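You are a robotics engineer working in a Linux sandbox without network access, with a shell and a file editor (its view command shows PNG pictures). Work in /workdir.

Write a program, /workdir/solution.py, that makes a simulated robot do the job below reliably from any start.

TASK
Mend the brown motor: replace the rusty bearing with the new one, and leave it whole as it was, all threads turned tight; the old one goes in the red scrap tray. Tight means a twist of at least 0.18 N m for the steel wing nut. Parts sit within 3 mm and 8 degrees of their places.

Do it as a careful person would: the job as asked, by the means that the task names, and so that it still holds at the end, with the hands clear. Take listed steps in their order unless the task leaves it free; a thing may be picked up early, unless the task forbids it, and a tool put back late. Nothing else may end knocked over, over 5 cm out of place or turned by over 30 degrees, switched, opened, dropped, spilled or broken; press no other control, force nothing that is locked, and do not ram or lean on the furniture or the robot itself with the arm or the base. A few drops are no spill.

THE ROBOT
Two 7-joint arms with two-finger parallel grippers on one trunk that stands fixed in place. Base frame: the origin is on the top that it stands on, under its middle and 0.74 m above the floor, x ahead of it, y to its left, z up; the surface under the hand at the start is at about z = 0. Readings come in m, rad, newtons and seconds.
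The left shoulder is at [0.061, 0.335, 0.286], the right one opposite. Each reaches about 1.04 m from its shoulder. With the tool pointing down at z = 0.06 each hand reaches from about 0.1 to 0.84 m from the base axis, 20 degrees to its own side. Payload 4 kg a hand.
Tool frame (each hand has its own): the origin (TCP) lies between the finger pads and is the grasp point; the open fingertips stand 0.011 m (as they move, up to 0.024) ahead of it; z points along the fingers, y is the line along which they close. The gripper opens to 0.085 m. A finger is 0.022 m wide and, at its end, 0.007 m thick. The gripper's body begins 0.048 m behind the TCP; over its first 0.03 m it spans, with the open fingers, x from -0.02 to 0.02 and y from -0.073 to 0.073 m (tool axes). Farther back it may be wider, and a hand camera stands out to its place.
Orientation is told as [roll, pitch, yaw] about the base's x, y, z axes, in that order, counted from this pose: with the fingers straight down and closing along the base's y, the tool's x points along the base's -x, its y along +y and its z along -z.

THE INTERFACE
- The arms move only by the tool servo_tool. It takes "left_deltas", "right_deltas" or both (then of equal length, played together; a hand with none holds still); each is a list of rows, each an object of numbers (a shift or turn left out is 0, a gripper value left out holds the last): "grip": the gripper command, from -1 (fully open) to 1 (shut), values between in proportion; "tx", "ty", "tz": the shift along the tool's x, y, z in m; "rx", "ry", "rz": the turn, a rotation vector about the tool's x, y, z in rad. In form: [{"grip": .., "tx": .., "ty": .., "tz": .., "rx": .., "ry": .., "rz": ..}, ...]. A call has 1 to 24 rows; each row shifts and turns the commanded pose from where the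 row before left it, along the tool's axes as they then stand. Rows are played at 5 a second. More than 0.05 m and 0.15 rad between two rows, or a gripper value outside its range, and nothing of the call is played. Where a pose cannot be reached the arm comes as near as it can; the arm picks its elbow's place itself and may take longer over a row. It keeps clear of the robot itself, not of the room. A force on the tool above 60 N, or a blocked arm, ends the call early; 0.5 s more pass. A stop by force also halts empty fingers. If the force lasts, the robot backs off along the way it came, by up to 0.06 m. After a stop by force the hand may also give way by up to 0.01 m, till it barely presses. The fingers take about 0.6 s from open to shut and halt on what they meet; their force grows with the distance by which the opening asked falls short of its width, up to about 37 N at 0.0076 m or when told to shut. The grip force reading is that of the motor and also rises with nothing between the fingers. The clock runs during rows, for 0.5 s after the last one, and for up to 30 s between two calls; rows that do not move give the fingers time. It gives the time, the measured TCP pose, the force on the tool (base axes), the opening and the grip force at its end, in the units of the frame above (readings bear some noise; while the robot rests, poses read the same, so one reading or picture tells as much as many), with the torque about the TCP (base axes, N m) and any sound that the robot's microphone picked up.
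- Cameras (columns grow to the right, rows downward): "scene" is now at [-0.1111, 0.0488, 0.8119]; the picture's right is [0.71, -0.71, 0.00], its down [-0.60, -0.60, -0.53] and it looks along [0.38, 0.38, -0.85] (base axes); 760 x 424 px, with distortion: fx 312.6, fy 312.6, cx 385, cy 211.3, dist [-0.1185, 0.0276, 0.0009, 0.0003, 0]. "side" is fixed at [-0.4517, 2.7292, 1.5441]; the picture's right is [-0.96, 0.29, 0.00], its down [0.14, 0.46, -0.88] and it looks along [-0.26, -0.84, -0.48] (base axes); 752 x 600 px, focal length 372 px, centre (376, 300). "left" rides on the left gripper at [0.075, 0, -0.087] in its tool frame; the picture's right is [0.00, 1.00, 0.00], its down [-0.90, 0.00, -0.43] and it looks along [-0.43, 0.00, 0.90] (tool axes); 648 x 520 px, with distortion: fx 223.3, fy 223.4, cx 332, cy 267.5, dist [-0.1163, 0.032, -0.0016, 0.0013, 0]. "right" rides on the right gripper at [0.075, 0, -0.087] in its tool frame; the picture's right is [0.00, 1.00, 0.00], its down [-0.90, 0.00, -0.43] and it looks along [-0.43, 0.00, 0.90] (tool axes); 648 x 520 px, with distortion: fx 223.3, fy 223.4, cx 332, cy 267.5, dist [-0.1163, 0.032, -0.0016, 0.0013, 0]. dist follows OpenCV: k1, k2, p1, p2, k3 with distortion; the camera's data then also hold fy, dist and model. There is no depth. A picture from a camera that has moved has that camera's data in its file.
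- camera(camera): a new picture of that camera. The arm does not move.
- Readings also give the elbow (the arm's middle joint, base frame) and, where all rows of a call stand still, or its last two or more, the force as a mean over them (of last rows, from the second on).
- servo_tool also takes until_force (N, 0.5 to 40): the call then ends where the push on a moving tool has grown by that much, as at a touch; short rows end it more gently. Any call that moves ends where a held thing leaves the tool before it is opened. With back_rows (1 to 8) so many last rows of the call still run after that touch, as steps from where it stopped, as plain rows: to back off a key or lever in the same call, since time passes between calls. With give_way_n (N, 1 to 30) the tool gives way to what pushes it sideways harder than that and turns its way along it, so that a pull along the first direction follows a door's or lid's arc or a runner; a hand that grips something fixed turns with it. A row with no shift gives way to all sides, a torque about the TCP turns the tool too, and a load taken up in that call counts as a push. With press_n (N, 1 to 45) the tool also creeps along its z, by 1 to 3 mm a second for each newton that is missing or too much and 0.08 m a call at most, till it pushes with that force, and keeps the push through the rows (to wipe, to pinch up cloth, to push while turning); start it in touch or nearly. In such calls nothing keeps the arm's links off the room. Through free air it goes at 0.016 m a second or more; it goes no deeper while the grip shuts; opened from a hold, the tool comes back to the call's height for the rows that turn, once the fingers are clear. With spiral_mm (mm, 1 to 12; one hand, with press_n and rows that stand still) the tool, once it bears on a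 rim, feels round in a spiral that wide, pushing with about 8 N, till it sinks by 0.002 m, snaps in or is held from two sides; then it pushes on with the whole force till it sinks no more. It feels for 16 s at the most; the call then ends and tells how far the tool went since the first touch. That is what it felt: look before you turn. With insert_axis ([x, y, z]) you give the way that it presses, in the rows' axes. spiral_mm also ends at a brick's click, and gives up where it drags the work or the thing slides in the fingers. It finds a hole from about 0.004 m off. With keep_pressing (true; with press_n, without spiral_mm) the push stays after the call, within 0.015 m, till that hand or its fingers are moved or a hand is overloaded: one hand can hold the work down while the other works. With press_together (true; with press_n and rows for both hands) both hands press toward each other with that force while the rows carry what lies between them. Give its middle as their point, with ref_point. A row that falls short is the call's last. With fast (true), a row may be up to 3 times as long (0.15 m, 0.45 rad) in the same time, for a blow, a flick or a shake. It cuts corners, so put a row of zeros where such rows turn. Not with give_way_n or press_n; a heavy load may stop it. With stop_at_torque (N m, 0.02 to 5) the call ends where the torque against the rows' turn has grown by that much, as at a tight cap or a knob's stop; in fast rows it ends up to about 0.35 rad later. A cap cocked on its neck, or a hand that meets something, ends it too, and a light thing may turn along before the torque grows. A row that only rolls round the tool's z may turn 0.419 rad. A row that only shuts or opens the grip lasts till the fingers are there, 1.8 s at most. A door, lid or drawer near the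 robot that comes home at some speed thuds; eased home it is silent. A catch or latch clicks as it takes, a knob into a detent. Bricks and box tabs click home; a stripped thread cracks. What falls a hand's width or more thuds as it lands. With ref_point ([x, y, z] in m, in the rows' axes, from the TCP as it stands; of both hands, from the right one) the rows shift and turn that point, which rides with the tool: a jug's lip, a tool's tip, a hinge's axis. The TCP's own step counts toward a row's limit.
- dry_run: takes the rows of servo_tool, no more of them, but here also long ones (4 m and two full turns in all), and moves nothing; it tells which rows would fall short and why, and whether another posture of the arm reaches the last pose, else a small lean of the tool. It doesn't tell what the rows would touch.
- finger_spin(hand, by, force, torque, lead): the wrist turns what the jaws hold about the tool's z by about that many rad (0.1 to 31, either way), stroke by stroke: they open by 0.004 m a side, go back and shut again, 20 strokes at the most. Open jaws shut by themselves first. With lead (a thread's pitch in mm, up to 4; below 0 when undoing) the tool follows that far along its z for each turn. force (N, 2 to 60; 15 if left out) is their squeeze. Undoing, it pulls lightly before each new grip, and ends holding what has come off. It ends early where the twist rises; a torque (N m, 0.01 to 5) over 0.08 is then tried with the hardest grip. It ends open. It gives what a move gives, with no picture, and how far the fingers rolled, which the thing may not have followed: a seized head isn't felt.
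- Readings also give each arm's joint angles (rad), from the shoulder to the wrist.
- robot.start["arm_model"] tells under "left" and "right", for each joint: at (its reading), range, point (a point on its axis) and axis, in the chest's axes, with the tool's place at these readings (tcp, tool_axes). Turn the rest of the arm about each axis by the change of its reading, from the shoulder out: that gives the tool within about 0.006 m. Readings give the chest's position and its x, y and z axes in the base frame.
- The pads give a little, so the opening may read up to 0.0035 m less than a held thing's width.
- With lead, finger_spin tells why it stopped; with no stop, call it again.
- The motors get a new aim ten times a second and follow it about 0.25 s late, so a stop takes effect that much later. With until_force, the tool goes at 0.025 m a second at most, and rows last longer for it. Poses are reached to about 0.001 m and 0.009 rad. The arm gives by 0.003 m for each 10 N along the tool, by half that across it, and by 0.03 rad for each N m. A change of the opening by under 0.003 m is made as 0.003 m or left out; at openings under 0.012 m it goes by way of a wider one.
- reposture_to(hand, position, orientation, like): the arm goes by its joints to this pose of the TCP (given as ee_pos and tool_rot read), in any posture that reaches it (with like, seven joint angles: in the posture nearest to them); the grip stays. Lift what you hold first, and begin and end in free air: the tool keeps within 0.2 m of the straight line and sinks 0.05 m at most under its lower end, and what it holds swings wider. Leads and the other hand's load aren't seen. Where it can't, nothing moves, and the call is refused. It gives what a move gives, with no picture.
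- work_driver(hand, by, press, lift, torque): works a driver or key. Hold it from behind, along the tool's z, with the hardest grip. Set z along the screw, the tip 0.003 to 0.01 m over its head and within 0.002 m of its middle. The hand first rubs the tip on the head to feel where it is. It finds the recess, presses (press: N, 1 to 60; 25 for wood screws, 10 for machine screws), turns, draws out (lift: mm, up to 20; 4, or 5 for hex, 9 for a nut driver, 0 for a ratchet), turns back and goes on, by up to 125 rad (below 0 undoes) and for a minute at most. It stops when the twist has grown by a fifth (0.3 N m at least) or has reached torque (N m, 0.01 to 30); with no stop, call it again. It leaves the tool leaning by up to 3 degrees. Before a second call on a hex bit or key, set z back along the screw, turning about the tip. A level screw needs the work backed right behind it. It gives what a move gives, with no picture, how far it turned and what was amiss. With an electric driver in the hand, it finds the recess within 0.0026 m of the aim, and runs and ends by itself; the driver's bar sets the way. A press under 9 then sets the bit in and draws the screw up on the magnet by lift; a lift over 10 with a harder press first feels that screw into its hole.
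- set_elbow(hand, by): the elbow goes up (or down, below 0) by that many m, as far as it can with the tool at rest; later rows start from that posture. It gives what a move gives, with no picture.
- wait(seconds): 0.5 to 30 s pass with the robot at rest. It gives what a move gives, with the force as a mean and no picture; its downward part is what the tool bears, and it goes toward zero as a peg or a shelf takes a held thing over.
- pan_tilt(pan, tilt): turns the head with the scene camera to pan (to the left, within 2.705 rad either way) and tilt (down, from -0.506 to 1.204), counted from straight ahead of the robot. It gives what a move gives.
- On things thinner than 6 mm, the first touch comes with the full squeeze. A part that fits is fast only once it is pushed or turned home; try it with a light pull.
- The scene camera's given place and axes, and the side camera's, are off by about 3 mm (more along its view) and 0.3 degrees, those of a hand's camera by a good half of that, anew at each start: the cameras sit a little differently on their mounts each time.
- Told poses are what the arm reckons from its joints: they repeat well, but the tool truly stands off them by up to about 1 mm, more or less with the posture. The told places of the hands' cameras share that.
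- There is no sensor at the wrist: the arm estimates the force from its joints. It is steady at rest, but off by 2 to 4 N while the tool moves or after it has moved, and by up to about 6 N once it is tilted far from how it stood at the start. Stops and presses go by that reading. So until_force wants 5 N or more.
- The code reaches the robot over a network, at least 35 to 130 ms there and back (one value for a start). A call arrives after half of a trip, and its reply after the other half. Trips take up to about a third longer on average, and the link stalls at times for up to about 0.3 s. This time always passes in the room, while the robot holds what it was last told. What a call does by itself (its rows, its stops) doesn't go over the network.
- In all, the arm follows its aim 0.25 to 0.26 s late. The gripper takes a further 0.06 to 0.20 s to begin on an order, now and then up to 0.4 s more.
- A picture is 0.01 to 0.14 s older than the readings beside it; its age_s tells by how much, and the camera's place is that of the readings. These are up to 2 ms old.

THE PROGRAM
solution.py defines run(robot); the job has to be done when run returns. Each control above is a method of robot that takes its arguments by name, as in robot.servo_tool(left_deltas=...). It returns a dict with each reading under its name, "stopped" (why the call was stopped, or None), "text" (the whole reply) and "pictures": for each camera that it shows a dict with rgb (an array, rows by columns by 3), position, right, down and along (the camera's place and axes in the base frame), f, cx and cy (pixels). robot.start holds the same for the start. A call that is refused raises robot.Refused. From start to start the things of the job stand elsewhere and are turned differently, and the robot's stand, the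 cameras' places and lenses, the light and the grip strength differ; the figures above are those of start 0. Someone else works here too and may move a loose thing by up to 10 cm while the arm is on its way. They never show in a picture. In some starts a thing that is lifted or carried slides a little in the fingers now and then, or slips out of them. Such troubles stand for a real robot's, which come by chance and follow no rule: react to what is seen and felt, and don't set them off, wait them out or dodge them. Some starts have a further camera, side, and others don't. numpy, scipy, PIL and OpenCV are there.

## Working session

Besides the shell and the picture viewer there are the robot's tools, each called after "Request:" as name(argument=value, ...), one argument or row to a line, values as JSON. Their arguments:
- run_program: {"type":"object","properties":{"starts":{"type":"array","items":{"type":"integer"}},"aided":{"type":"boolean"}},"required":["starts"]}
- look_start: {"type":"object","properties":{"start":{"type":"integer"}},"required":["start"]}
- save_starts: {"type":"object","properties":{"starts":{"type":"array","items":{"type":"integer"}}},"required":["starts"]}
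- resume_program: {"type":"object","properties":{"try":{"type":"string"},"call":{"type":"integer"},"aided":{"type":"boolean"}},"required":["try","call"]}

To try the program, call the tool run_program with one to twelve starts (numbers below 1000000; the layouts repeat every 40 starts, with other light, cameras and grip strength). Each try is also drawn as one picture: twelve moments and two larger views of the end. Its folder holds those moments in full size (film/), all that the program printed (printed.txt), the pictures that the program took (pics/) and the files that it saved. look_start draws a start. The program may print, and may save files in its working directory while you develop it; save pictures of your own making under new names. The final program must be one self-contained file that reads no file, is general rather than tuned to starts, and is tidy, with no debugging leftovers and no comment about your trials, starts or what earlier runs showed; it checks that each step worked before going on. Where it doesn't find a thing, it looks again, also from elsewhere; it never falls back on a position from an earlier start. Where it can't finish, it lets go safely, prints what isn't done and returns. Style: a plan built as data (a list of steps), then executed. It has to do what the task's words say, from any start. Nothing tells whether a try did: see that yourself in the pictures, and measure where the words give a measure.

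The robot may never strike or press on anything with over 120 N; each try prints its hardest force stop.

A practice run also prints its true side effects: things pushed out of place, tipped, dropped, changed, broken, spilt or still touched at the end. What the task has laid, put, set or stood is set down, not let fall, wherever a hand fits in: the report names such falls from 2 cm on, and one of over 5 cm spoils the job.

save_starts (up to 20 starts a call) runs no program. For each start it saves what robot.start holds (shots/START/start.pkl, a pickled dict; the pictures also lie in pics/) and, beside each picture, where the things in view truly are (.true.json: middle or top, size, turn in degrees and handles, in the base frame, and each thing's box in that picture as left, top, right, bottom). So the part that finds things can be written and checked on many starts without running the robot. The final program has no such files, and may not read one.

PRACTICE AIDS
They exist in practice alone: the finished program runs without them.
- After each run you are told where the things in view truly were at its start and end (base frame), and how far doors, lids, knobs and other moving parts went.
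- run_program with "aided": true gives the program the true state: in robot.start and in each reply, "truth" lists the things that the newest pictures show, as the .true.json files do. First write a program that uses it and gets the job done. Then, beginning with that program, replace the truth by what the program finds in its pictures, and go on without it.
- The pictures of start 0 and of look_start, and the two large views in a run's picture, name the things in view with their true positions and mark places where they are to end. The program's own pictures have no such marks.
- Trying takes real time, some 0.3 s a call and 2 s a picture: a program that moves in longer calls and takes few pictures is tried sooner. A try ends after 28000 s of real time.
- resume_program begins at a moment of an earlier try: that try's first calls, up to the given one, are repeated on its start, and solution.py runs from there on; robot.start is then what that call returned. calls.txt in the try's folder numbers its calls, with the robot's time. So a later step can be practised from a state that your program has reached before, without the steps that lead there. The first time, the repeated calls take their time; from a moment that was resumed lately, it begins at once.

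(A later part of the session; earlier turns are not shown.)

View /workdir/v/a.png

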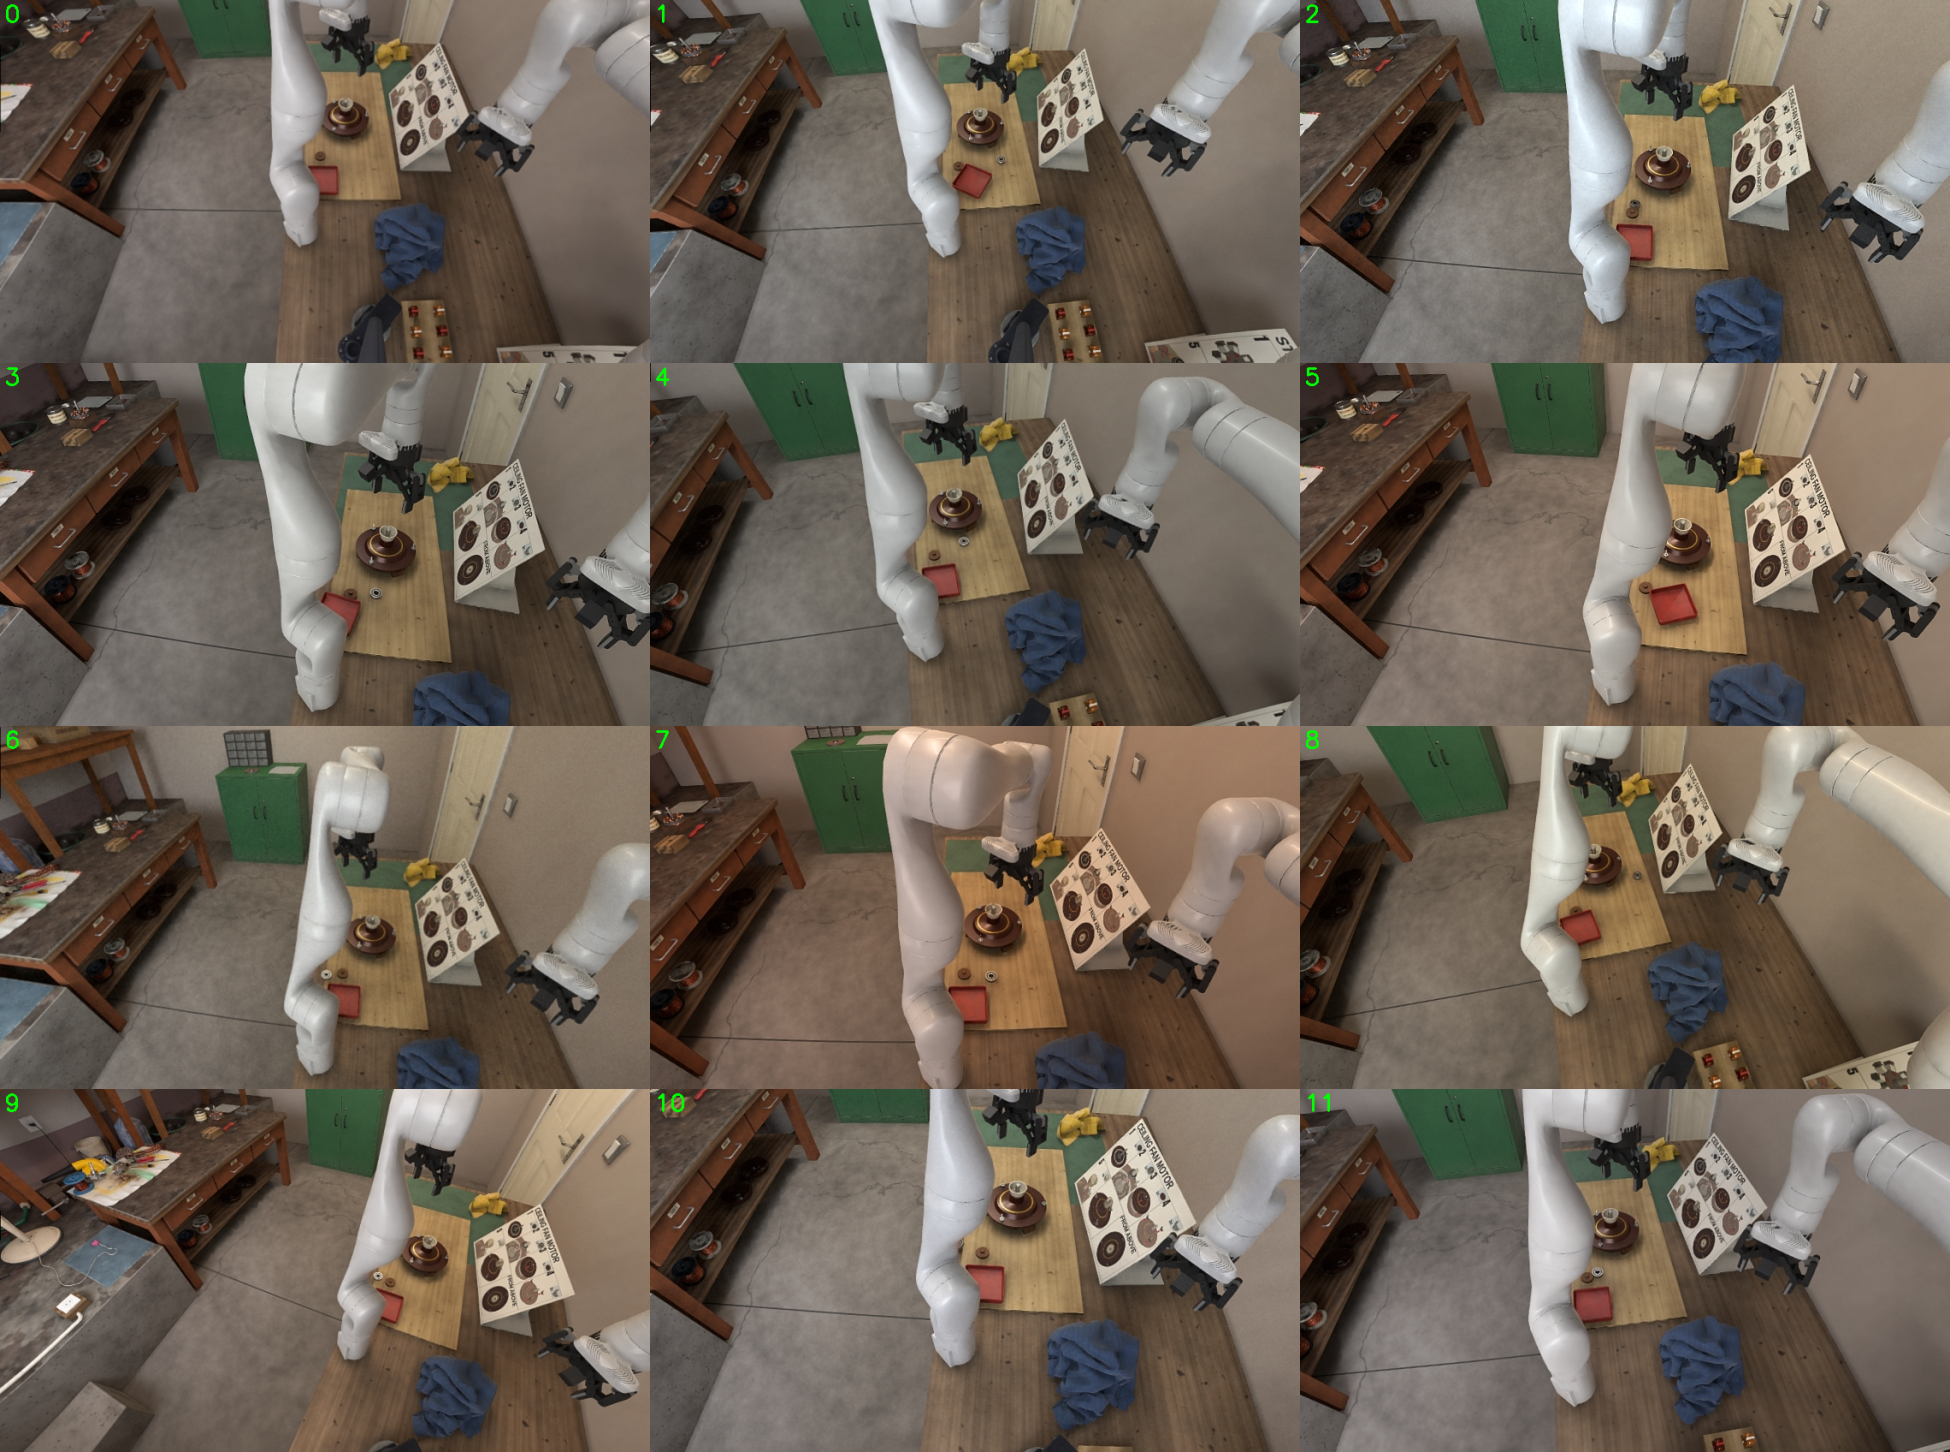

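```bash
cd /workdir; for n in "fan motor" "new bearing" "scrap tray" leaflet; do grep "$n" all.txt | sort | uniq -c | sort -k1 -n -r; done; grep -v -E "fan motor|new bearing|scrap tray|leaflet|wing nut|canopy|top cover|job board|==" all.txt | sort | uniq -c; grep == all.txt | cut -c1-120
```

```text
     34     ceiling fan motor [0.484, 0.555, 0.071] [0.192, 0.192, 0.118] -135.0 [0.012, 0.13]
      5     ceiling fan motor [0.52, 0.59, 0.071] [0.192, 0.192, 0.118] -135.0 [0.012, 0.13]
      1     ceiling fan motor [0.449, 0.52, 0.071] [0.192, 0.192, 0.118] -135.0 [0.012, 0.13]
      1     new bearing [0.628, 0.492, 0.015] [0.035, 0.033, 0.011] 83.0 [0.009, 0.02]
      1     new bearing [0.61, 0.455, 0.015] [0.035, 0.033, 0.011] 79.0 [0.009, 0.02]
      1     new bearing [0.605, 0.476, 0.015] [0.035, 0.033, 0.011] 86.0 [0.009, 0.02]
      1     new bearing [0.599, 0.467, 0.015] [0.035, 0.033, 0.011] 162.0 [0.009, 0.02]
      1     new bearing [0.593, 0.472, 0.015] [0.035, 0.033, 0.011] 58.0 [0.009, 0.02]
      1     new bearing [0.586, 0.462, 0.015] [0.035, 0.033, 0.011] -148.0 [0.009, 0.02]
      1     new bearing [0.554, 0.414, 0.015] [0.035, 0.033, 0.011] 85.0 [0.009, 0.02]
      1     new bearing [0.545, 0.412, 0.015] [0.035, 0.033, 0.011] -161.0 [0.009, 0.02]
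      1     new bearing [0.468, 0.734, 0.015] [0.035, 0.033, 0.011] -118.0 [0.009, 0.02]
      1     new bearing [0.424, 0.399, 0.015] [0.035, 0.033, 0.011] -91.0 [0.009, 0.02]
      1     new bearing [0.421, 0.681, 0.015] [0.035, 0.033, 0.011] 55.0 [0.009, 0.02]
      1     new bearing [0.407, 0.675, 0.015] [0.035, 0.033, 0.011] -179.0 [0.009, 0.02]
      1     new bearing [0.4, 0.423, 0.015] [0.035, 0.033, 0.011] 132.0 [0.009, 0.02]
      1     new bearing [0.397, 0.454, 0.015] [0.035, 0.033, 0.011] -143.0 [0.009, 0.02]
      1     new bearing [0.392, 0.686, 0.013] [0.035, 0.033, 0.011] 175.0 [-0.004, 0.03]
      1     new bearing [0.385, 0.42, 0.015] [0.035, 0.033, 0.011] -146.0 [0.009, 0.02]
      1     new bearing [0.374, 0.675, 0.012] [0.035, 0.033, 0.011] 29.0 [-0.002, 0.025]
      1     new bearing [0.369, 0.464, 0.015] [0.035, 0.033, 0.011] -56.0 [0.009, 0.02]
      1     new bearing [0.367, 0.481, 0.015] [0.035, 0.033, 0.011] 116.0 [0.009, 0.02]
      1     new bearing [0.366, 0.522, 0.015] [0.035, 0.033, 0.011] -122.0 [0.009, 0.02]
      1     new bearing [0.357, 0.457, 0.015] [0.035, 0.033, 0.011] -147.0 [0.009, 0.02]
      1     new bearing [0.356, 0.453, 0.015] [0.035, 0.033, 0.011] -41.0 [0.009, 0.02]
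      1     new bearing [0.352, 0.633, 0.015] [0.035, 0.033, 0.011] 127.0 [0.009, 0.02]
      1     new bearing [0.347, 0.469, 0.015] [0.035, 0.033, 0.011] -130.0 [0.009, 0.02]
      1     new bearing [0.347, 0.467, 0.015] [0.035, 0.033, 0.011] 122.0 [0.009, 0.02]
      1     new bearing [0.344, 0.435, 0.015] [0.035, 0.033, 0.011] 0.0 [0.009, 0.02]
      1     new bearing [0.341, 0.485, 0.015] [0.035, 0.033, 0.011] 55.0 [0.009, 0.02]
      1     new bearing [0.324, 0.588, 0.015] [0.035, 0.033, 0.011] 131.0 [0.009, 0.02]
      1     new bearing [0.323, 0.518, 0.019] [0.035, 0.033, 0.011] 135.0 [0.008, 0.03]
      1     new bearing [0.322, 0.632, 0.01] [0.035, 0.033, 0.011] 155.0 [-0.002, 0.022]
      1     new bearing [0.321, 0.605, 0.015] [0.035, 0.033, 0.011] 77.0 [0.009, 0.02]
      1     new bearing [0.304, 0.591, 0.015] [0.035, 0.033, 0.011] -79.0 [0.009, 0.02]
      1     new bearing [0.303, 0.613, 0.01] [0.035, 0.033, 0.011] 113.0 [-0.002, 0.022]
      1     new bearing [0.299, 0.559, 0.015] [0.035, 0.033, 0.011] 43.0 [0.009, 0.02]
      1     new bearing [0.298, 0.536, 0.019] [0.035, 0.033, 0.011] 25.0 [0.007, 0.03]
      1     new bearing [0.295, 0.59, 0.013] [0.035, 0.033, 0.011] -171.0 [-0.004, 0.03]
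      1     new bearing [0.265, 0.575, 0.01] [0.035, 0.033, 0.011] -75.0 [-0.002, 0.023]
      1     new bearing [0.265, 0.544, 0.015] [0.035, 0.033, 0.011] 115.0 [0.009, 0.02]
      1     new bearing [0.255, 0.542, 0.015] [0.035, 0.033, 0.011] -162.0 [0.009, 0.02]
      1     new bearing [0.248, 0.53, 0.015] [0.035, 0.033, 0.011] -78.0 [0.009, 0.02]
     20     red scrap tray [0.226, 0.417, 0.02] [0.11, 0.11, 0.022] -135.0 [0.009, 0.031]
      3     red scrap tray [0.262, 0.452, 0.02] [0.11, 0.11, 0.022] -135.0 [0.009, 0.031]
      1     red scrap tray [0.318, 0.408, 0.02] [0.11, 0.11, 0.022] 65.0 [0.009, 0.031]
      1     red scrap tray [0.31, 0.455, 0.02] [0.11, 0.11, 0.022] 136.0 [0.009, 0.031]
      1     red scrap tray [0.306, 0.404, 0.02] [0.11, 0.11, 0.022] -151.0 [0.009, 0.031]
      1     red scrap tray [0.303, 0.411, 0.02] [0.11, 0.11, 0.022] -12.0 [0.009, 0.031]
      1     red scrap tray [0.29, 0.366, 0.02] [0.11, 0.11, 0.022] -133.0 [0.009, 0.031]
      1     red scrap tray [0.279, 0.416, 0.02] [0.11, 0.11, 0.022] 13.0 [0.009, 0.031]
      1     red scrap tray [0.267, 0.421, 0.02] [0.11, 0.11, 0.022] 6.0 [0.009, 0.031]
      1     red scrap tray [0.262, 0.472, 0.02] [0.11, 0.11, 0.022] 3.0 [0.009, 0.031]
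      1     red scrap tray [0.251, 0.415, 0.02] [0.11, 0.11, 0.022] 50.0 [0.009, 0.031]
      1     red scrap tray [0.25, 0.421, 0.02] [0.11, 0.11, 0.022] 49.0 [0.009, 0.031]
      1     red scrap tray [0.247, 0.445, 0.02] [0.11, 0.11, 0.022] -126.0 [0.009, 0.031]
      1     red scrap tray [0.238, 0.424, 0.02] [0.11, 0.11, 0.022] -154.0 [0.009, 0.031]
      1     red scrap tray [0.234, 0.446, 0.02] [0.11, 0.11, 0.022] 17.0 [0.009, 0.031]
      1     red scrap tray [0.231, 0.453, 0.02] [0.11, 0.11, 0.022] -45.0 [0.009, 0.031]
      1     red scrap tray [0.221, 0.472, 0.02] [0.11, 0.11, 0.022] -148.0 [0.009, 0.031]
      1     red scrap tray [0.22, 0.443, 0.02] [0.11, 0.11, 0.022] 58.0 [0.009, 0.031]
      1     red scrap tray [0.214, 0.453, 0.02] [0.11, 0.11, 0.022] -30.0 [0.009, 0.031]
      1     ceiling fan leaflet [0.767, 0.393, 0.133] [0.42, 0.193, 0.265] -134.0 [0.0, 0.265]
      1     ceiling fan leaflet [0.763, 0.348, 0.133] [0.42, 0.193, 0.265] -134.0 [0.0, 0.265]
      1     ceiling fan leaflet [0.757, 0.346, 0.133] [0.42, 0.193, 0.265] -143.0 [0.0, 0.265]
      1     ceiling fan leaflet [0.751, 0.346, 0.133] [0.42, 0.193, 0.265] -137.0 [0.0, 0.265]
      1     ceiling fan leaflet [0.73, 0.314, 0.133] [0.42, 0.193, 0.265] -146.0 [0.0, 0.265]
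      1     ceiling fan leaflet [0.729, 0.337, 0.133] [0.42, 0.193, 0.265] -138.0 [0.0, 0.265]
      1     ceiling fan leaflet [0.721, 0.354, 0.133] [0.42, 0.193, 0.265] -136.0 [0.0, 0.265]
      1     ceiling fan leaflet [0.714, 0.293, 0.133] [0.42, 0.193, 0.265] -145.0 [0.0, 0.265]
      1     ceiling fan leaflet [0.689, 0.296, 0.133] [0.42, 0.193, 0.265] -127.0 [0.0, 0.265]
      1     ceiling fan leaflet [0.687, 0.331, 0.133] [0.42, 0.193, 0.265] -136.0 [0.0, 0.265]
      1     ceiling fan leaflet [0.685, 0.3, 0.133] [0.42, 0.193, 0.265] -131.0 [0.0, 0.265]
      1     ceiling fan leaflet [0.681, 0.281, 0.133] [0.42, 0.193, 0.265] -140.0 [0.0, 0.265]
== 0 [0.4001, 0.4828, 0.357] [0.3714, 0.058, 0.3495] [0.784, 1.009] ['scene', 'right', 'left', 'side'] [-0.0, 0.0, 0.286
== 1 [0.3963, 0.4356, 0.3246] [0.3755, 0.001, 0.3924] [0.714, 0.981] ['scene', 'right', 'left', 'side'] [0.0001, -0.0001
== 2 [0.3885, 0.492, 0.3697] [0.376, 0.011, 0.3529] [0.85, 0.833] ['scene', 'right', 'left', 'side'] [-0.0001, -0.0001, 
== 3 [0.3568, 0.4571, 0.3684] [0.3748, 0.0369, 0.3705] [0.918, 0.791] ['scene', 'right', 'left', 'side'] [0.0001, 0.0001
== 4 [0.4148, 0.4905, 0.3426] [0.374, 0.0382, 0.3297] [0.604, 0.904] ['scene', 'right', 'left', 'side'] [-0.0001, 0.0002
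== 5 [0.4244, 0.4615, 0.3691] [0.3735, 0.0439, 0.3558] [0.902, 0.815] ['scene', 'right', 'left', 'side'] [0.0002, -0.000
== 6 [0.4085, 0.5857, 0.3579] [0.3758, 0.0255, 0.3509] [0.899, 0.716] ['scene', 'right', 'left', 'side'] [0.0, -0.0, 0.2
== 7 [0.4017, 0.4236, 0.3177] [0.3712, 0.0587, 0.3433] [0.764, 0.745] ['scene', 'right', 'left', 'side'] [0.0001, -0.0, 
== 8 [0.4679, 0.5002, 0.3492] [0.3719, 0.0547, 0.3382] [0.562, 0.932] ['scene', 'right', 'left', 'side'] [-0.0, 0.0, 0.2
== 9 [0.3679, 0.555, 0.4038] [0.3762, 0.0018, 0.291] [1.18, 0.915] ['scene', 'right', 'left', 'side'] [-0.0001, -0.0001,
== 10 [0.3999, 0.5043, 0.3419] [0.3733, 0.0475, 0.2911] [0.853, 0.972] ['scene', 'right', 'left', 'side'] [0.0, -0.0001,
== 11 [0.421, 0.4608, 0.3615] [0.3695, 0.0689, 0.3346] [0.641, 0.874] ['scene', 'right', 'left', 'side'] [-0.0, 0.0, 0.2
== 12 [0.3747, 0.5542, 0.4042] [0.3717, 0.0582, 0.291] [0.812, 0.846] ['scene', 'right', 'left', 'side'] [0.0, 0.0, 0.28
== 13 [0.3618, 0.4488, 0.364] [0.3713, 0.0596, 0.3406] [0.611, 0.927] ['scene', 'right', 'left', 'side'] [0.0001, -0.0, 
== 14 [0.401, 0.4737, 0.3878] [0.3762, 0.0017, 0.3473] [0.536, 0.93] ['scene', 'right', 'left', 'side'] [0.0, -0.0, 0.28
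== 15 [0.4367, 0.613, 0.3165] [0.3747, 0.0284, 0.2907] [1.148, 0.86] ['scene', 'right', 'left', 'side'] [0.0001, -0.0001
== 16 [0.398, 0.438, 0.4126] [0.3725, 0.0508, 0.3395] [0.611, 0.899] ['scene', 'right', 'left', 'side'] [-0.0001, -0.000
== 17 [0.3393, 0.5105, 0.3826] [0.3727, 0.0523, 0.3622] [1.028, 0.845] ['scene', 'right', 'left', 'side'] [-0.0, -0.0, 0
== 18 [0.346, 0.5183, 0.3704] [0.3704, 0.0649, 0.4095] [0.956, 1.004] ['scene', 'right', 'left', 'side'] [-0.0, -0.0002,
== 19 [0.3529, 0.4665, 0.4079] [0.3753, 0.023, 0.3529] [0.859, 0.937] ['scene', 'right', 'left', 'side'] [0.0001, -0.000
== 20 [0.3859, 0.57, 0.3402] [0.3755, 0.0202, 0.3468] [0.546, 0.93] ['scene', 'right', 'left', 'side'] [-0.0001, -0.0002
== 21 [0.3503, 0.5202, 0.3697] [0.3748, 0.0315, 0.368] [0.672, 0.792] ['scene', 'right', 'left', 'side'] [-0.0, -0.0, 0.
== 22 [0.3707, 0.4937, 0.3374] [0.371, 0.0585, 0.3677] [0.403, 0.857] ['scene', 'right', 'left', 'side'] [0.0002, -0.000
== 23 [0.4133, 0.4485, 0.3368] [0.3756, 0.0168, 0.3771] [0.838, 0.789] ['scene', 'right', 'left', 'side'] [0.0, -0.0, 0.
== 24 [0.3872, 0.4484, 0.3492] [0.3756, 0.0241, 0.3779] [1.072, 0.829] ['scene', 'right', 'left', 'side'] [0.0001, -0.00
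== 25 [0.3774, 0.533, 0.3783] [0.3729, 0.0488, 0.3478] [0.613, 0.923] ['scene', 'right', 'left', 'side'] [0.0001, -0.000
== 26 [0.377, 0.5012, 0.407] [0.3759, 0.0175, 0.2909] [0.538, 0.826] ['scene', 'right', 'left', 'side'] [-0.0001, 0.0001
== 27 [0.3106, 0.4449, 0.3933] [0.3744, 0.0379, 0.3703] [0.976, 1.035] ['scene', 'right', 'left', 'side'] [0.0, 0.0, 0.2
== 28 [0.404, 0.4794, 0.3488] [0.376, 0.0121, 0.2913] [0.546, 1.056] ['scene', 'right', 'left', 'side'] [0.0, -0.0001, 0
== 29 [0.3955, 0.5559, 0.3447] [0.3687, 0.0741, 0.3393] [0.813, 0.806] ['scene', 'right', 'left', 'side'] [-0.0001, 0.00
== 30 [0.3375, 0.5231, 0.3589] [0.3712, 0.0613, 0.3169] [0.866, 0.922] ['scene', 'right', 'left', 'side'] [0.0001, -0.0,
== 31 [0.4031, 0.4304, 0.4216] [0.3749, 0.0259, 0.3291] [1.073, 0.913] ['scene', 'right', 'left', 'side'] [0.0002, -0.0,
== 32 [0.4183, 0.534, 0.3546] [0.376, 0.0056, 0.3366] [0.627, 0.937] ['scene', 'right', 'left', 'side'] [-0.0002, -0.000
== 33 [0.3829, 0.5305, 0.3463] [0.3757, 0.0119, 0.3282] [0.833, 0.852] ['scene', 'right', 'left', 'side'] [0.0, -0.0002,
== 34 [0.4265, 0.4594, 0.4084] [0.3763, 0.0133, 0.368] [0.6, 0.956] ['scene', 'right', 'left', 'side'] [0.0002, -0.0, 0.
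== 35 [0.3975, 0.4849, 0.4038] [0.375, 0.0346, 0.2911] [0.642, 0.908] ['scene', 'right', 'left', 'side'] [-0.0, 0.0, 0.2
== 36 [0.4222, 0.6409, 0.346] [0.3755, 0.0253, 0.2911] [0.545, 0.84] ['scene', 'right', 'left', 'side'] [0.0, -0.0002, 0
== 37 [0.4065, 0.4478, 0.3606] [0.3751, 0.0309, 0.2912] [0.607, 0.916] ['scene', 'right', 'left', 'side'] [0.0, -0.0001,
== 38 [0.4274, 0.4595, 0.3563] [0.3761, 0.0037, 0.3326] [0.648, 0.841] ['scene', 'right', 'left', 'side'] [-0.0, -0.0, 0
== 39 [0.3944, 0.4882, 0.3842] [0.3761, 0.0039, 0.2911] [0.754, 0.942] ['scene', 'right', 'left', 'side'] [0.0, -0.0001,
```

```bash
cd /workdir; python3 -c "
import pickle,cv2,numpy as np
ims=[]
for s in [0,1,2,3,10,11]:
    d=pickle.load(open(f'shots/{s}/start.pkl','rb'))
    im=d['pictures']['left']['rgb'][:,:,::-1].copy()
    cv2.putText(im,str(s),(5,25),0,0.9,(0,255,0),2)
    ims.append(im)
cv2.imwrite('v/a.png',np.vstack([np.hstack(ims[i*3:i*3+3]) for i in range(2)]))
"
```

```text
(no output)
```

View /workdir/v/a.png

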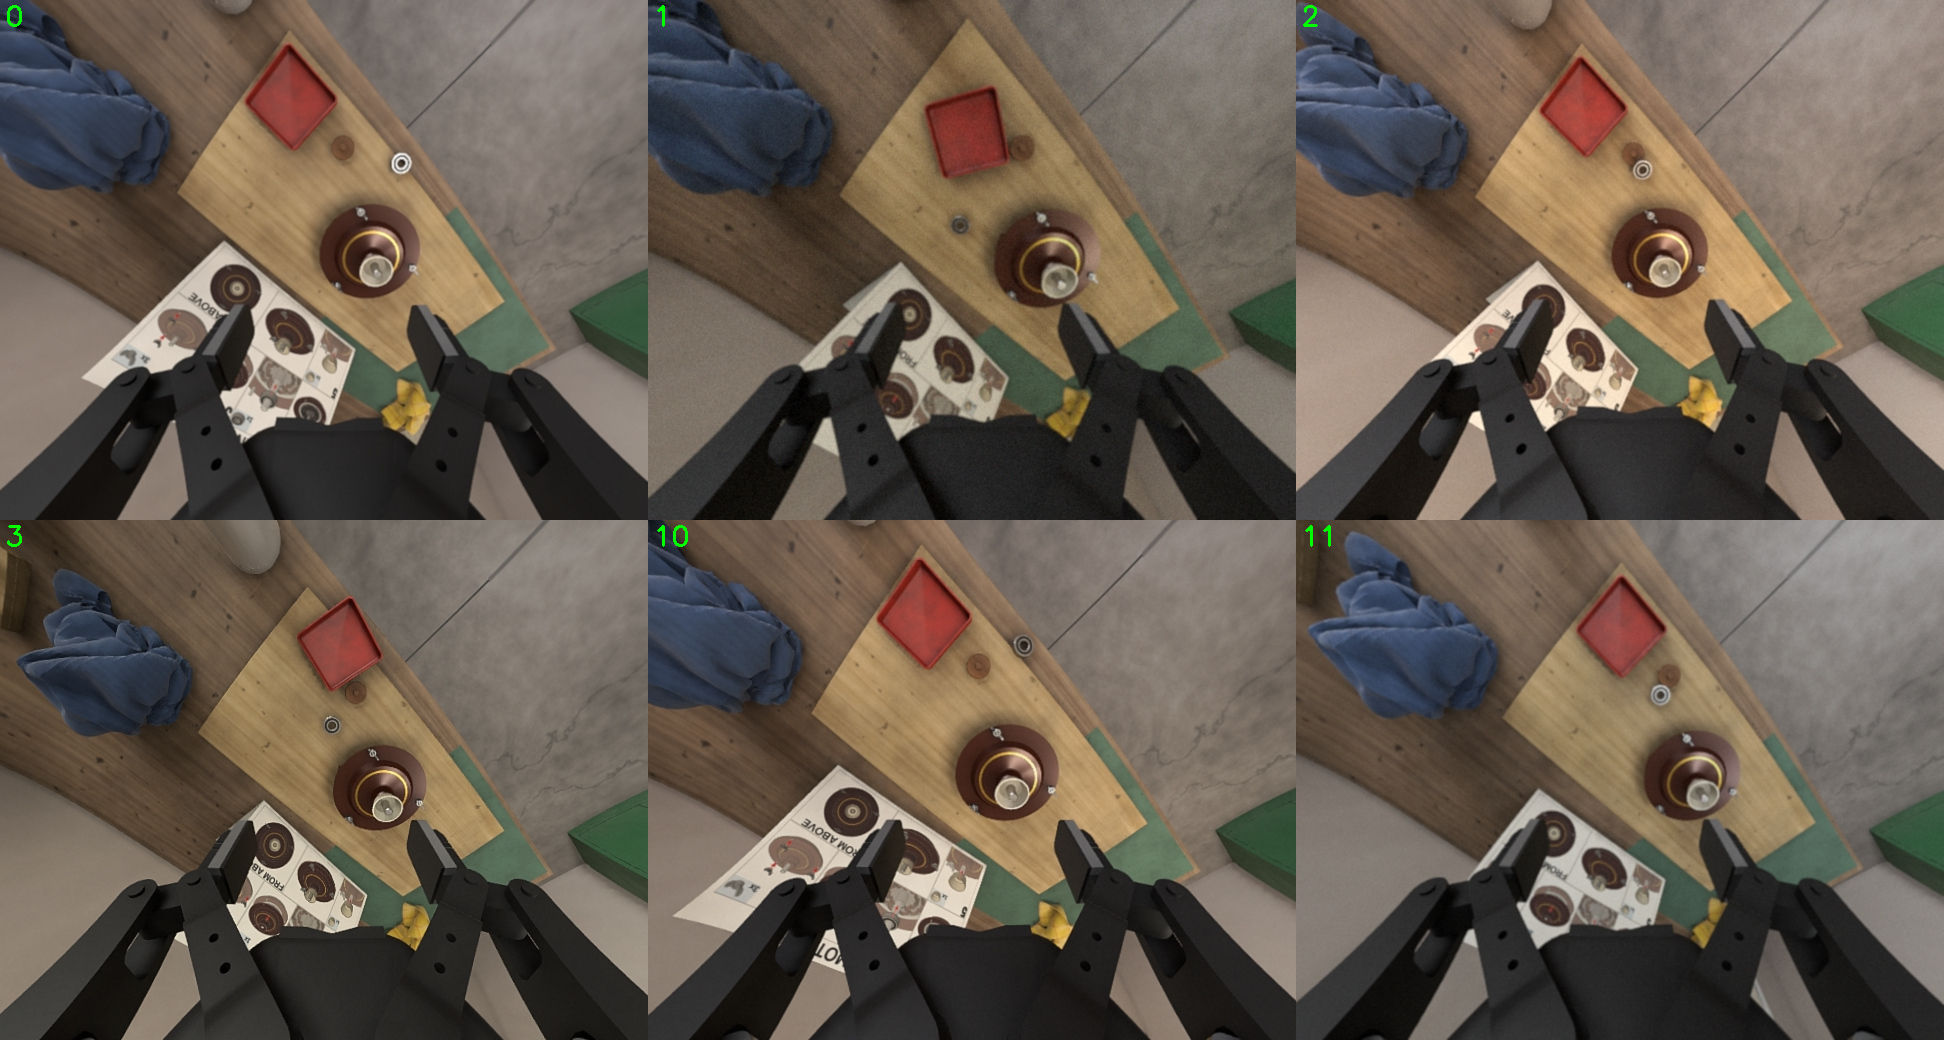

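```bash
cd /workdir; cat > lib0.py <<'EOF'
import numpy as np, cv2, pickle, json
from scipy.spatial.transform import Rotation as Rot
R0=np.diag([-1.,1.,-1.])
def Rof(rpy): return Rot.from_euler('xyz',rpy).as_matrix()@R0
def Ryaw(y,pitch=0,roll=0): return Rof([roll,pitch,y])
class Arm:
    def __init__(s,robot):
        s.r=robot; s.last=robot.start; s.n=0
    def pose(s): return np.array(s.last['left_ee_pos']),Rof(s.last['left_tool_rot'])
    def rows(s,p0,Ra,p1,Rb,step=0.045,astep=0.14,grip=None):
        rv=Rot.from_matrix(Ra.T@Rb).as_rotvec()
        n=max(1,int(np.ceil(max(np.linalg.norm(p1-p0)/step,np.linalg.norm(rv)/astep))))
        out=[];R=Ra
        for i in range(n):
            t=R.T@(p1-p0)/n
            row=dict(tx=t[0],ty=t[1],tz=t[2],rx=rv[0]/n,ry=rv[1]/n,rz=rv[2]/n)
            if grip is not None: row['grip']=grip
            out.append({k:float(v) for k,v in row.items()})
            R=R@Rot.from_rotvec(rv/n).as_matrix()
        return out
    def servo(s,rows,show=True,**kw):
        for i in range(0,len(rows),24):
            s.last=s.r.servo_tool(left_deltas=rows[i:i+24],**kw)
            if s.last['stopped']: break
        if show: s.show()
        return s.last
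    def show(s,tag=''):
        l=s.last
        extra=[x for x in l['text'].split('\n') if not x.startswith(('left_','right_','chest','head','time','pictures'))]
        print(tag,'t',l['time'],'p',l['left_ee_pos'],'r',l['left_tool_rot'],'F',l['left_ft_force'],'M',l['left_moment'],'o',l['left_opening'],l['left_finger_force'],'j7',l['left_joint angles'][6],'stop',l['stopped'],extra,list(l.get('pictures',{})))
    def go(s,p,R=None,step=0.045,grip=None,**kw):
        p0,Ra=s.pose()
        if R is None: R=Ra
        return s.servo(s.rows(p0,Ra,np.array(p,float),R,step,grip=grip),**kw)
    def grip(s,w):
        g=float(np.clip(1-2*w/0.085,-1,1))
        return s.servo([{'grip':g}])
    def pic(s,name,cam='left'):
        r=s.r.camera(camera=cam)
        p=r['pictures'][cam]
        pickle.dump(dict(p,tcp=s.last['left_ee_pos'],rot=s.last['left_tool_rot'],truth=r.get('truth')),open(f'{name}.pkl','wb'))
        return p
    def truth(s,r=None):
        for t in (r or s.last).get('truth',[]):
            if any(k in t['name'] for k in('coil','shirt','leaflet','board')): continue
            print('    ',{k:v for k,v in t.items() if k!='box'})
EOF
cat > body.py <<'EOF'
def run(robot):
    a=Arm(robot)
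    print(robot.start.keys())
    C=np.array([0.484,0.555,0.0])
    L=np.array([0.687,0.331,0.133]); n=np.array([-0.57,0.57,0.59])
    R=Ryaw(-np.pi/4,pitch=-0.94)
    print(R)
    side=np.array([0.707,0.707,0])
    for k,(d,off) in enumerate([(0.17,0),(0.07,-0.12),(0.07,0),(0.07,0.12)]):
        a.go(L+n*d+side*off-R[:,0]*0.05,R)
        print(a.last['text'])
        a.pic(f'leaf{k}')
    a.go([0.48,0.52,0.3],Ryaw(0))
    a.go(C+[0.05,0,0.17],Ryaw(0)); a.pic('top')
    a.go(C+[-0.02,0,0.17],Ryaw(0)); a.pic('top2')
    a.go(C+[-0.07,0,0.12],Ryaw(0)); a.pic('top3')
    a.go(C+[-0.14,0,0.10],Ryaw(0,-0.6)); a.pic('top4')
    a.go(C+[-0.14,0,0.06],Ryaw(0,-0.9)); a.pic('top5')
    a.go(C+[-0.14,0,0.16],Ryaw(0))
    a.go([0.33,0.55,0.09],Ryaw(0)); a.pic('stand')
EOF
cat lib0.py body.py > solution.py
```

```text
(no output)
```

Request:
run_program(
  starts=[0],
  aided=true,
)

```text
start 0: the program ran to its end; ended at 24 s after 22 calls; force stops 0; side effects: none; picture: runs/004_start0/film.png
truly, at the start (base frame, m): new bearing middle [0.321, 0.605, 0.015], turned 77.0 degrees; motor top cover middle [0.484, 0.555, 0.072], turned -135.0 degrees; cream canopy middle [0.484, 0.555, 0.108], turned -135.0 degrees; steel wing nut middle [0.546, 0.494, 0.06], turned -135.0 degrees; steel wing nut middle [0.507, 0.639, 0.06], turned -135.0 degrees; steel wing nut middle [0.401, 0.533, 0.06], turned -135.0 degrees; red scrap tray top [0.226, 0.417, 0.013], turned -135.0 degrees; blue work t-shirt middle [0.258, 0.078, 0.044], its own corners (two of the hem, then the upper outer ends) [[0.186, 0.139, 0.003], [0.278, 0.084, 0.002], [0.113, 0.047, 0.012], [0.252, 0.168, 0.001]], the middle of its top edge [0.313, -0.021, 0.004], 12% lying open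; ceiling fan motor middle [0.484, 0.555, 0.071], turned -135.0 degrees; ceiling fan job board middle [0.495, 0.544, 0.016], turned -135.0 degrees; red scrap tray middle [0.226, 0.417, 0.02], turned -135.0 degrees; ceiling fan leaflet middle [0.687, 0.331, 0.133], turned -136.0 degrees; bright starting coil middle [0.152, -0.11, 0.034], turned -45.0 degrees; dark running coil middle [0.103, -0.06, 0.034], turned -45.0 degrees
truly, at the end (base frame, m): new bearing middle [0.321, 0.605, 0.015], turned 77.0 degrees; motor top cover middle [0.484, 0.555, 0.072], turned -135.0 degrees; cream canopy middle [0.484, 0.555, 0.108], turned -135.0 degrees; steel wing nut middle [0.546, 0.494, 0.06], turned -135.0 degrees; steel wing nut middle [0.507, 0.639, 0.06], turned -135.0 degrees; steel wing nut middle [0.401, 0.533, 0.06], turned -135.0 degrees; red scrap tray top [0.226, 0.417, 0.013], turned -135.0 degrees; ceiling fan motor middle [0.484, 0.555, 0.071], turned -135.0 degrees; red scrap tray middle [0.226, 0.417, 0.02], turned -135.0 degrees; ceiling fan job board middle [0.495, 0.544, 0.016], turned -135.0 degrees; blue work t-shirt middle [0.258, 0.078, 0.044], its own corners (two of the hem, then the upper outer ends) [[0.186, 0.139, 0.003], [0.278, 0.084, 0.002], [0.113, 0.047, 0.012], [0.252, 0.168, 0.001]], the middle of its top edge [0.313, -0.021, 0.004], 12% lying open; ceiling fan leaflet middle [0.687, 0.331, 0.133], turned -136.0 degrees; bright starting coil middle [0.152, -0.11, 0.034], turned -45.0 degrees; dark running coil middle [0.103, -0.06, 0.034], turned -45.0 degrees

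left_ft_force: [-0.6, 0.4, 2.8]
left_moment: [0.15, 0.33, 0.11]
left_opening: 0.0853
left_finger_force: 0.1
left_joint angles: [-0.431, 0.864, 0.143, 1.255, -1.208, 1.124, -1.208]
left_elbow: [0.349, 0.4688, 0.5579]
right_ee_pos: [0.3714, 0.0581, 0.3496]
right_tool_rot: [0.002, 0.0, 0.0]
right_ft_force: [0.2, 0.0, -0.2]
right_moment: [0.02, 0.03, 0.01]
right_opening: 0.0853
right_finger_force: 0.0
right_joint angles: [0.864, 0.45, -0.051, 1.138, 0.023, 1.552, 2.234]
right_elbow: [0.1831, -0.194, 0.6651]
left joints allow a turn about the tool's z of: [5.585, -1.745]
chest position: [-0.0, 0.0, 0.286]
chest axes: [[1.0, 0.0, 0.0], [0.0, 1.0, 0.0], [0.0, 0.0, 1.0]]
head pan, tilt: [0.784, 1.009]
 t 9.2 p [0.479, 0.5176, 0.3002] r [0.005, -0.005, 0.009] F [-0.5, -0.6, -0.4] M [0.01, 0.15, 0.09] o 0.0853 0.1 j7 -2.466 stop None ["left joints allow a turn about the tool's z of: [6.283, -1.222]"] []
 t 10.6 p [0.5338, 0.5549, 0.1695] r [-0.003, 0.005, 0.002] F [-1.0, -0.2, -0.1] M [-0.24, -0.17, -0.03] o 0.0853 0.0 j7 -2.349 stop None ["left joints allow a turn about the tool's z of: [6.283, -1.047]"] []
 t 11.6 p [0.4635, 0.5554, 0.1697] r [0.002, -0.005, -0.009] F [0.7, 1.3, -1.3] M [-0.22, 0.21, -0.01] o 0.0853 0.0 j7 -2.253 stop None ["left joints allow a turn about the tool's z of: [6.283, -1.396]"] []
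 t 12.6 p [0.4144, 0.5547, 0.1206] r [0.002, -0.004, 0.002] F [-0.1, -0.5, 0.0] M [0.11, 0.16, -0.07] o 0.0853 0.2 j7 -2.14 stop None ["left joints allow a turn about the tool's z of: [6.283, -1.571]"] []
 t 15.2 p [0.3437, 0.5546, 0.1002] r [-0.007, -0.594, 0.005] F [0.2, 1.3, 0.3] M [-0.08, 0.25, -0.14] o 0.0853 0.0 j7 -0.401 stop None ["left joints allow a turn about the tool's z of: [3.491, -4.014]"] []
 t 20.8 p [0.3445, 0.5565, 0.0734] r [-0.005, -0.794, 0.0] F [0.3, 0.2, 3.2] M [-0.1, 0.61, 0.01] o 0.0853 0.1 j7 1.325 stop None ['left hand out of reach, approached as far as the arm can: row 3 (row 3: joint 4, 5 at its end (1 is at the shoulder); short by 0.013 m and 0.105 rad)', "left joints allow a turn about the tool's z of: [2.618, -4.363]"] []
 t 22.8 p [0.3438, 0.5551, 0.1606] r [0.004, -0.009, 0.004] F [-0.2, 1.0, -1.2] M [-0.18, 0.19, -0.03] o 0.0853 0.1 j7 0.386 stop None ["left joints allow a turn about the tool's z of: [3.665, -3.491]"] []
 t 23.8 p [0.3296, 0.5489, 0.0894] r [-0.002, 0.005, -0.003] F [0.0, 0.1, -0.4] M [0.03, 0.14, -0.16] o 0.0853 0.0 j7 0.276 stop None ["left joints allow a turn about the tool's z of: [3.665, -3.665]"] []
```

```bash
cd /workdir; ls -R runs/004_start0 | head -60; cat runs/004_start0/calls.txt | cut -c1-200 | head -8; head -30 runs/004_start0/printed.txt | cut -c1-300
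cat > mont.py <<'EOF'
import sys,pickle,cv2,numpy as np
# usage: mont.py out cols scale files...
out,cols,sc=sys.argv[1],int(sys.argv[2]),float(sys.argv[3])
ims=[]
for f in sys.argv[4:]:
    crop=None
    if ':' in f: f,c=f.split(':'); crop=[int(x) for x in c.split(',')]
    im=pickle.load(open(f,'rb'))['rgb'][:,:,::-1].copy() if f.endswith('pkl') else cv2.imread(f)
    if crop: im=im[crop[1]:crop[3],crop[0]:crop[2]]
    im=cv2.resize(im,None,fx=sc,fy=sc,interpolation=cv2.INTER_CUBIC if sc>1 else cv2.INTER_AREA)
    cv2.putText(im,f.split('/')[-1][:-4],(5,18),0,0.6,(0,255,0),2)
    ims.append(im)
h=max(i.shape[0] for i in ims);w=max(i.shape[1] for i in ims)
ims=[cv2.copyMakeBorder(i,0,h-i.shape[0],0,w-i.shape[1],0) for i in ims]
while len(ims)%cols: ims.append(np.zeros_like(ims[0]))
cv2.imwrite(out,np.vstack([np.hstack(ims[i:i+cols]) for i in range(0,len(ims),cols)]))
EOF
D=runs/004_start0; F=$(dirname $(find $D -name leaf0.pkl)); echo $F; python3 mont.py v/a.png 2 1.5 $F/leaf{0,1,2,3}.pkl:0,0,648,400;  python3 mont.py v/b.png 3 1 $F/{top,top2,top3,top4,top5,stand}.pkl
```

```text
runs/004_start0:
calls.txt
film
film.png
leaf0.pkl
leaf1.pkl
leaf2.pkl
leaf3.pkl
pics
printed.txt
solution.py
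stand.pkl
top.pkl
top2.pkl
top3.pkl
top4.pkl
top5.pkl

runs/004_start0/film:
00_0s.png
01_0s.png
02_5s.png
03_5s.png
04_5s.png
05_11s.png
06_11s.png
07_21s.png
08_21s.png
09_21s.png
10_24s.png
11_24s.png

runs/004_start0/pics:
000_left.json
000_left.png
000_right.json
000_right.png
000_scene.json
000_scene.png
000_side.json
000_side.png
002_left.json
002_left.png
004_left.json
004_left.png
007_left.json
007_left.png
009_left.json
009_left.png
013_left.json
013_left.png
015_left.json
015_left.png
017_left.json
017_left.png
019_left.json
019_left.png
022_left.json
022_left.png
025_left.json
1 2.4 s servo_tool
2 2.5 s camera
3 4.0 s servo_tool
4 4.0 s camera
5 5.4 s servo_tool
6 5.4 s camera
7 6.6 s servo_tool
8 6.7 s camera
dict_keys(['stopped', 'text', 'time', 'left_ee_pos', 'left_tool_rot', 'left_ft_force', 'left_moment', 'left_opening', 'left_finger_force', 'left_joint angles', 'left_elbow', 'right_ee_pos', 'right_tool_rot', 'right_ft_force', 'right_moment', 'right_opening', 'right_finger_force', 'right_joint angles
[[-0.41704311  0.70710678  0.57102981]
 [ 0.41704311  0.70710678 -0.57102981]
 [-0.8075581   0.         -0.58978803]]
 t 2.4 p [0.6112, 0.4075, 0.2744] r [-0.002, -0.937, -0.782] F [-0.8, 1.6, 3.2] M [0.28, 0.35, -0.16] o 0.0853 0.1 j7 -1.047 stop None ["left joints allow a turn about the tool's z of: [5.934, -2.094]"] []
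time: 2.4
left_ee_pos: [0.6112, 0.4075, 0.2744]
left_tool_rot: [-0.002, -0.937, -0.782]
left_ft_force: [-0.8, 1.6, 3.2]
left_moment: [0.28, 0.35, -0.16]
left_opening: 0.0853
left_finger_force: 0.1
left_joint angles: [-0.489, 0.511, 0.161, 1.735, -1.19, 1.129, -1.047]
left_elbow: [0.24, 0.4319, 0.6521]
right_ee_pos: [0.3714, 0.058, 0.3497]
right_tool_rot: [0.002, 0.0, 0.0]
right_ft_force: [0.2, 0.0, -0.2]
right_moment: [0.01, 0.03, 0.01]
right_opening: 0.0853
right_finger_force: 0.0
right_joint angles: [0.864, 0.45, -0.051, 1.138, 0.021, 1.552, 2.234]
right_elbow: [0.1831, -0.194, 0.6651]
left joints allow a turn about the tool's z of: [5.934, -2.094]
chest position: [-0.0, 0.0, 0.286]
chest axes: [[1.0, 0.0001, 0.0], [-0.0001, 1.0, 0.0], [0.0, 0.0, 1.0]]
head pan, tilt: [0.784, 1.009]
 t 4.0 p [0.5825, 0.2641, 0.2142] r [0.0, -0.939, -0.785] F [0.2, 2.1, 2.3] M [-0.02, 0.37, -0.08] o 0.0853 0.1 j7 -0.74 stop None ["left joints allow a turn about the tool's z of: [3.665, -2.269]"] []
time: 4.0
left_ee_pos: [0.5825, 0.2641, 0.2142]
left_tool_rot: [0.0, -0.939, -0.785]
runs/004_start0
```

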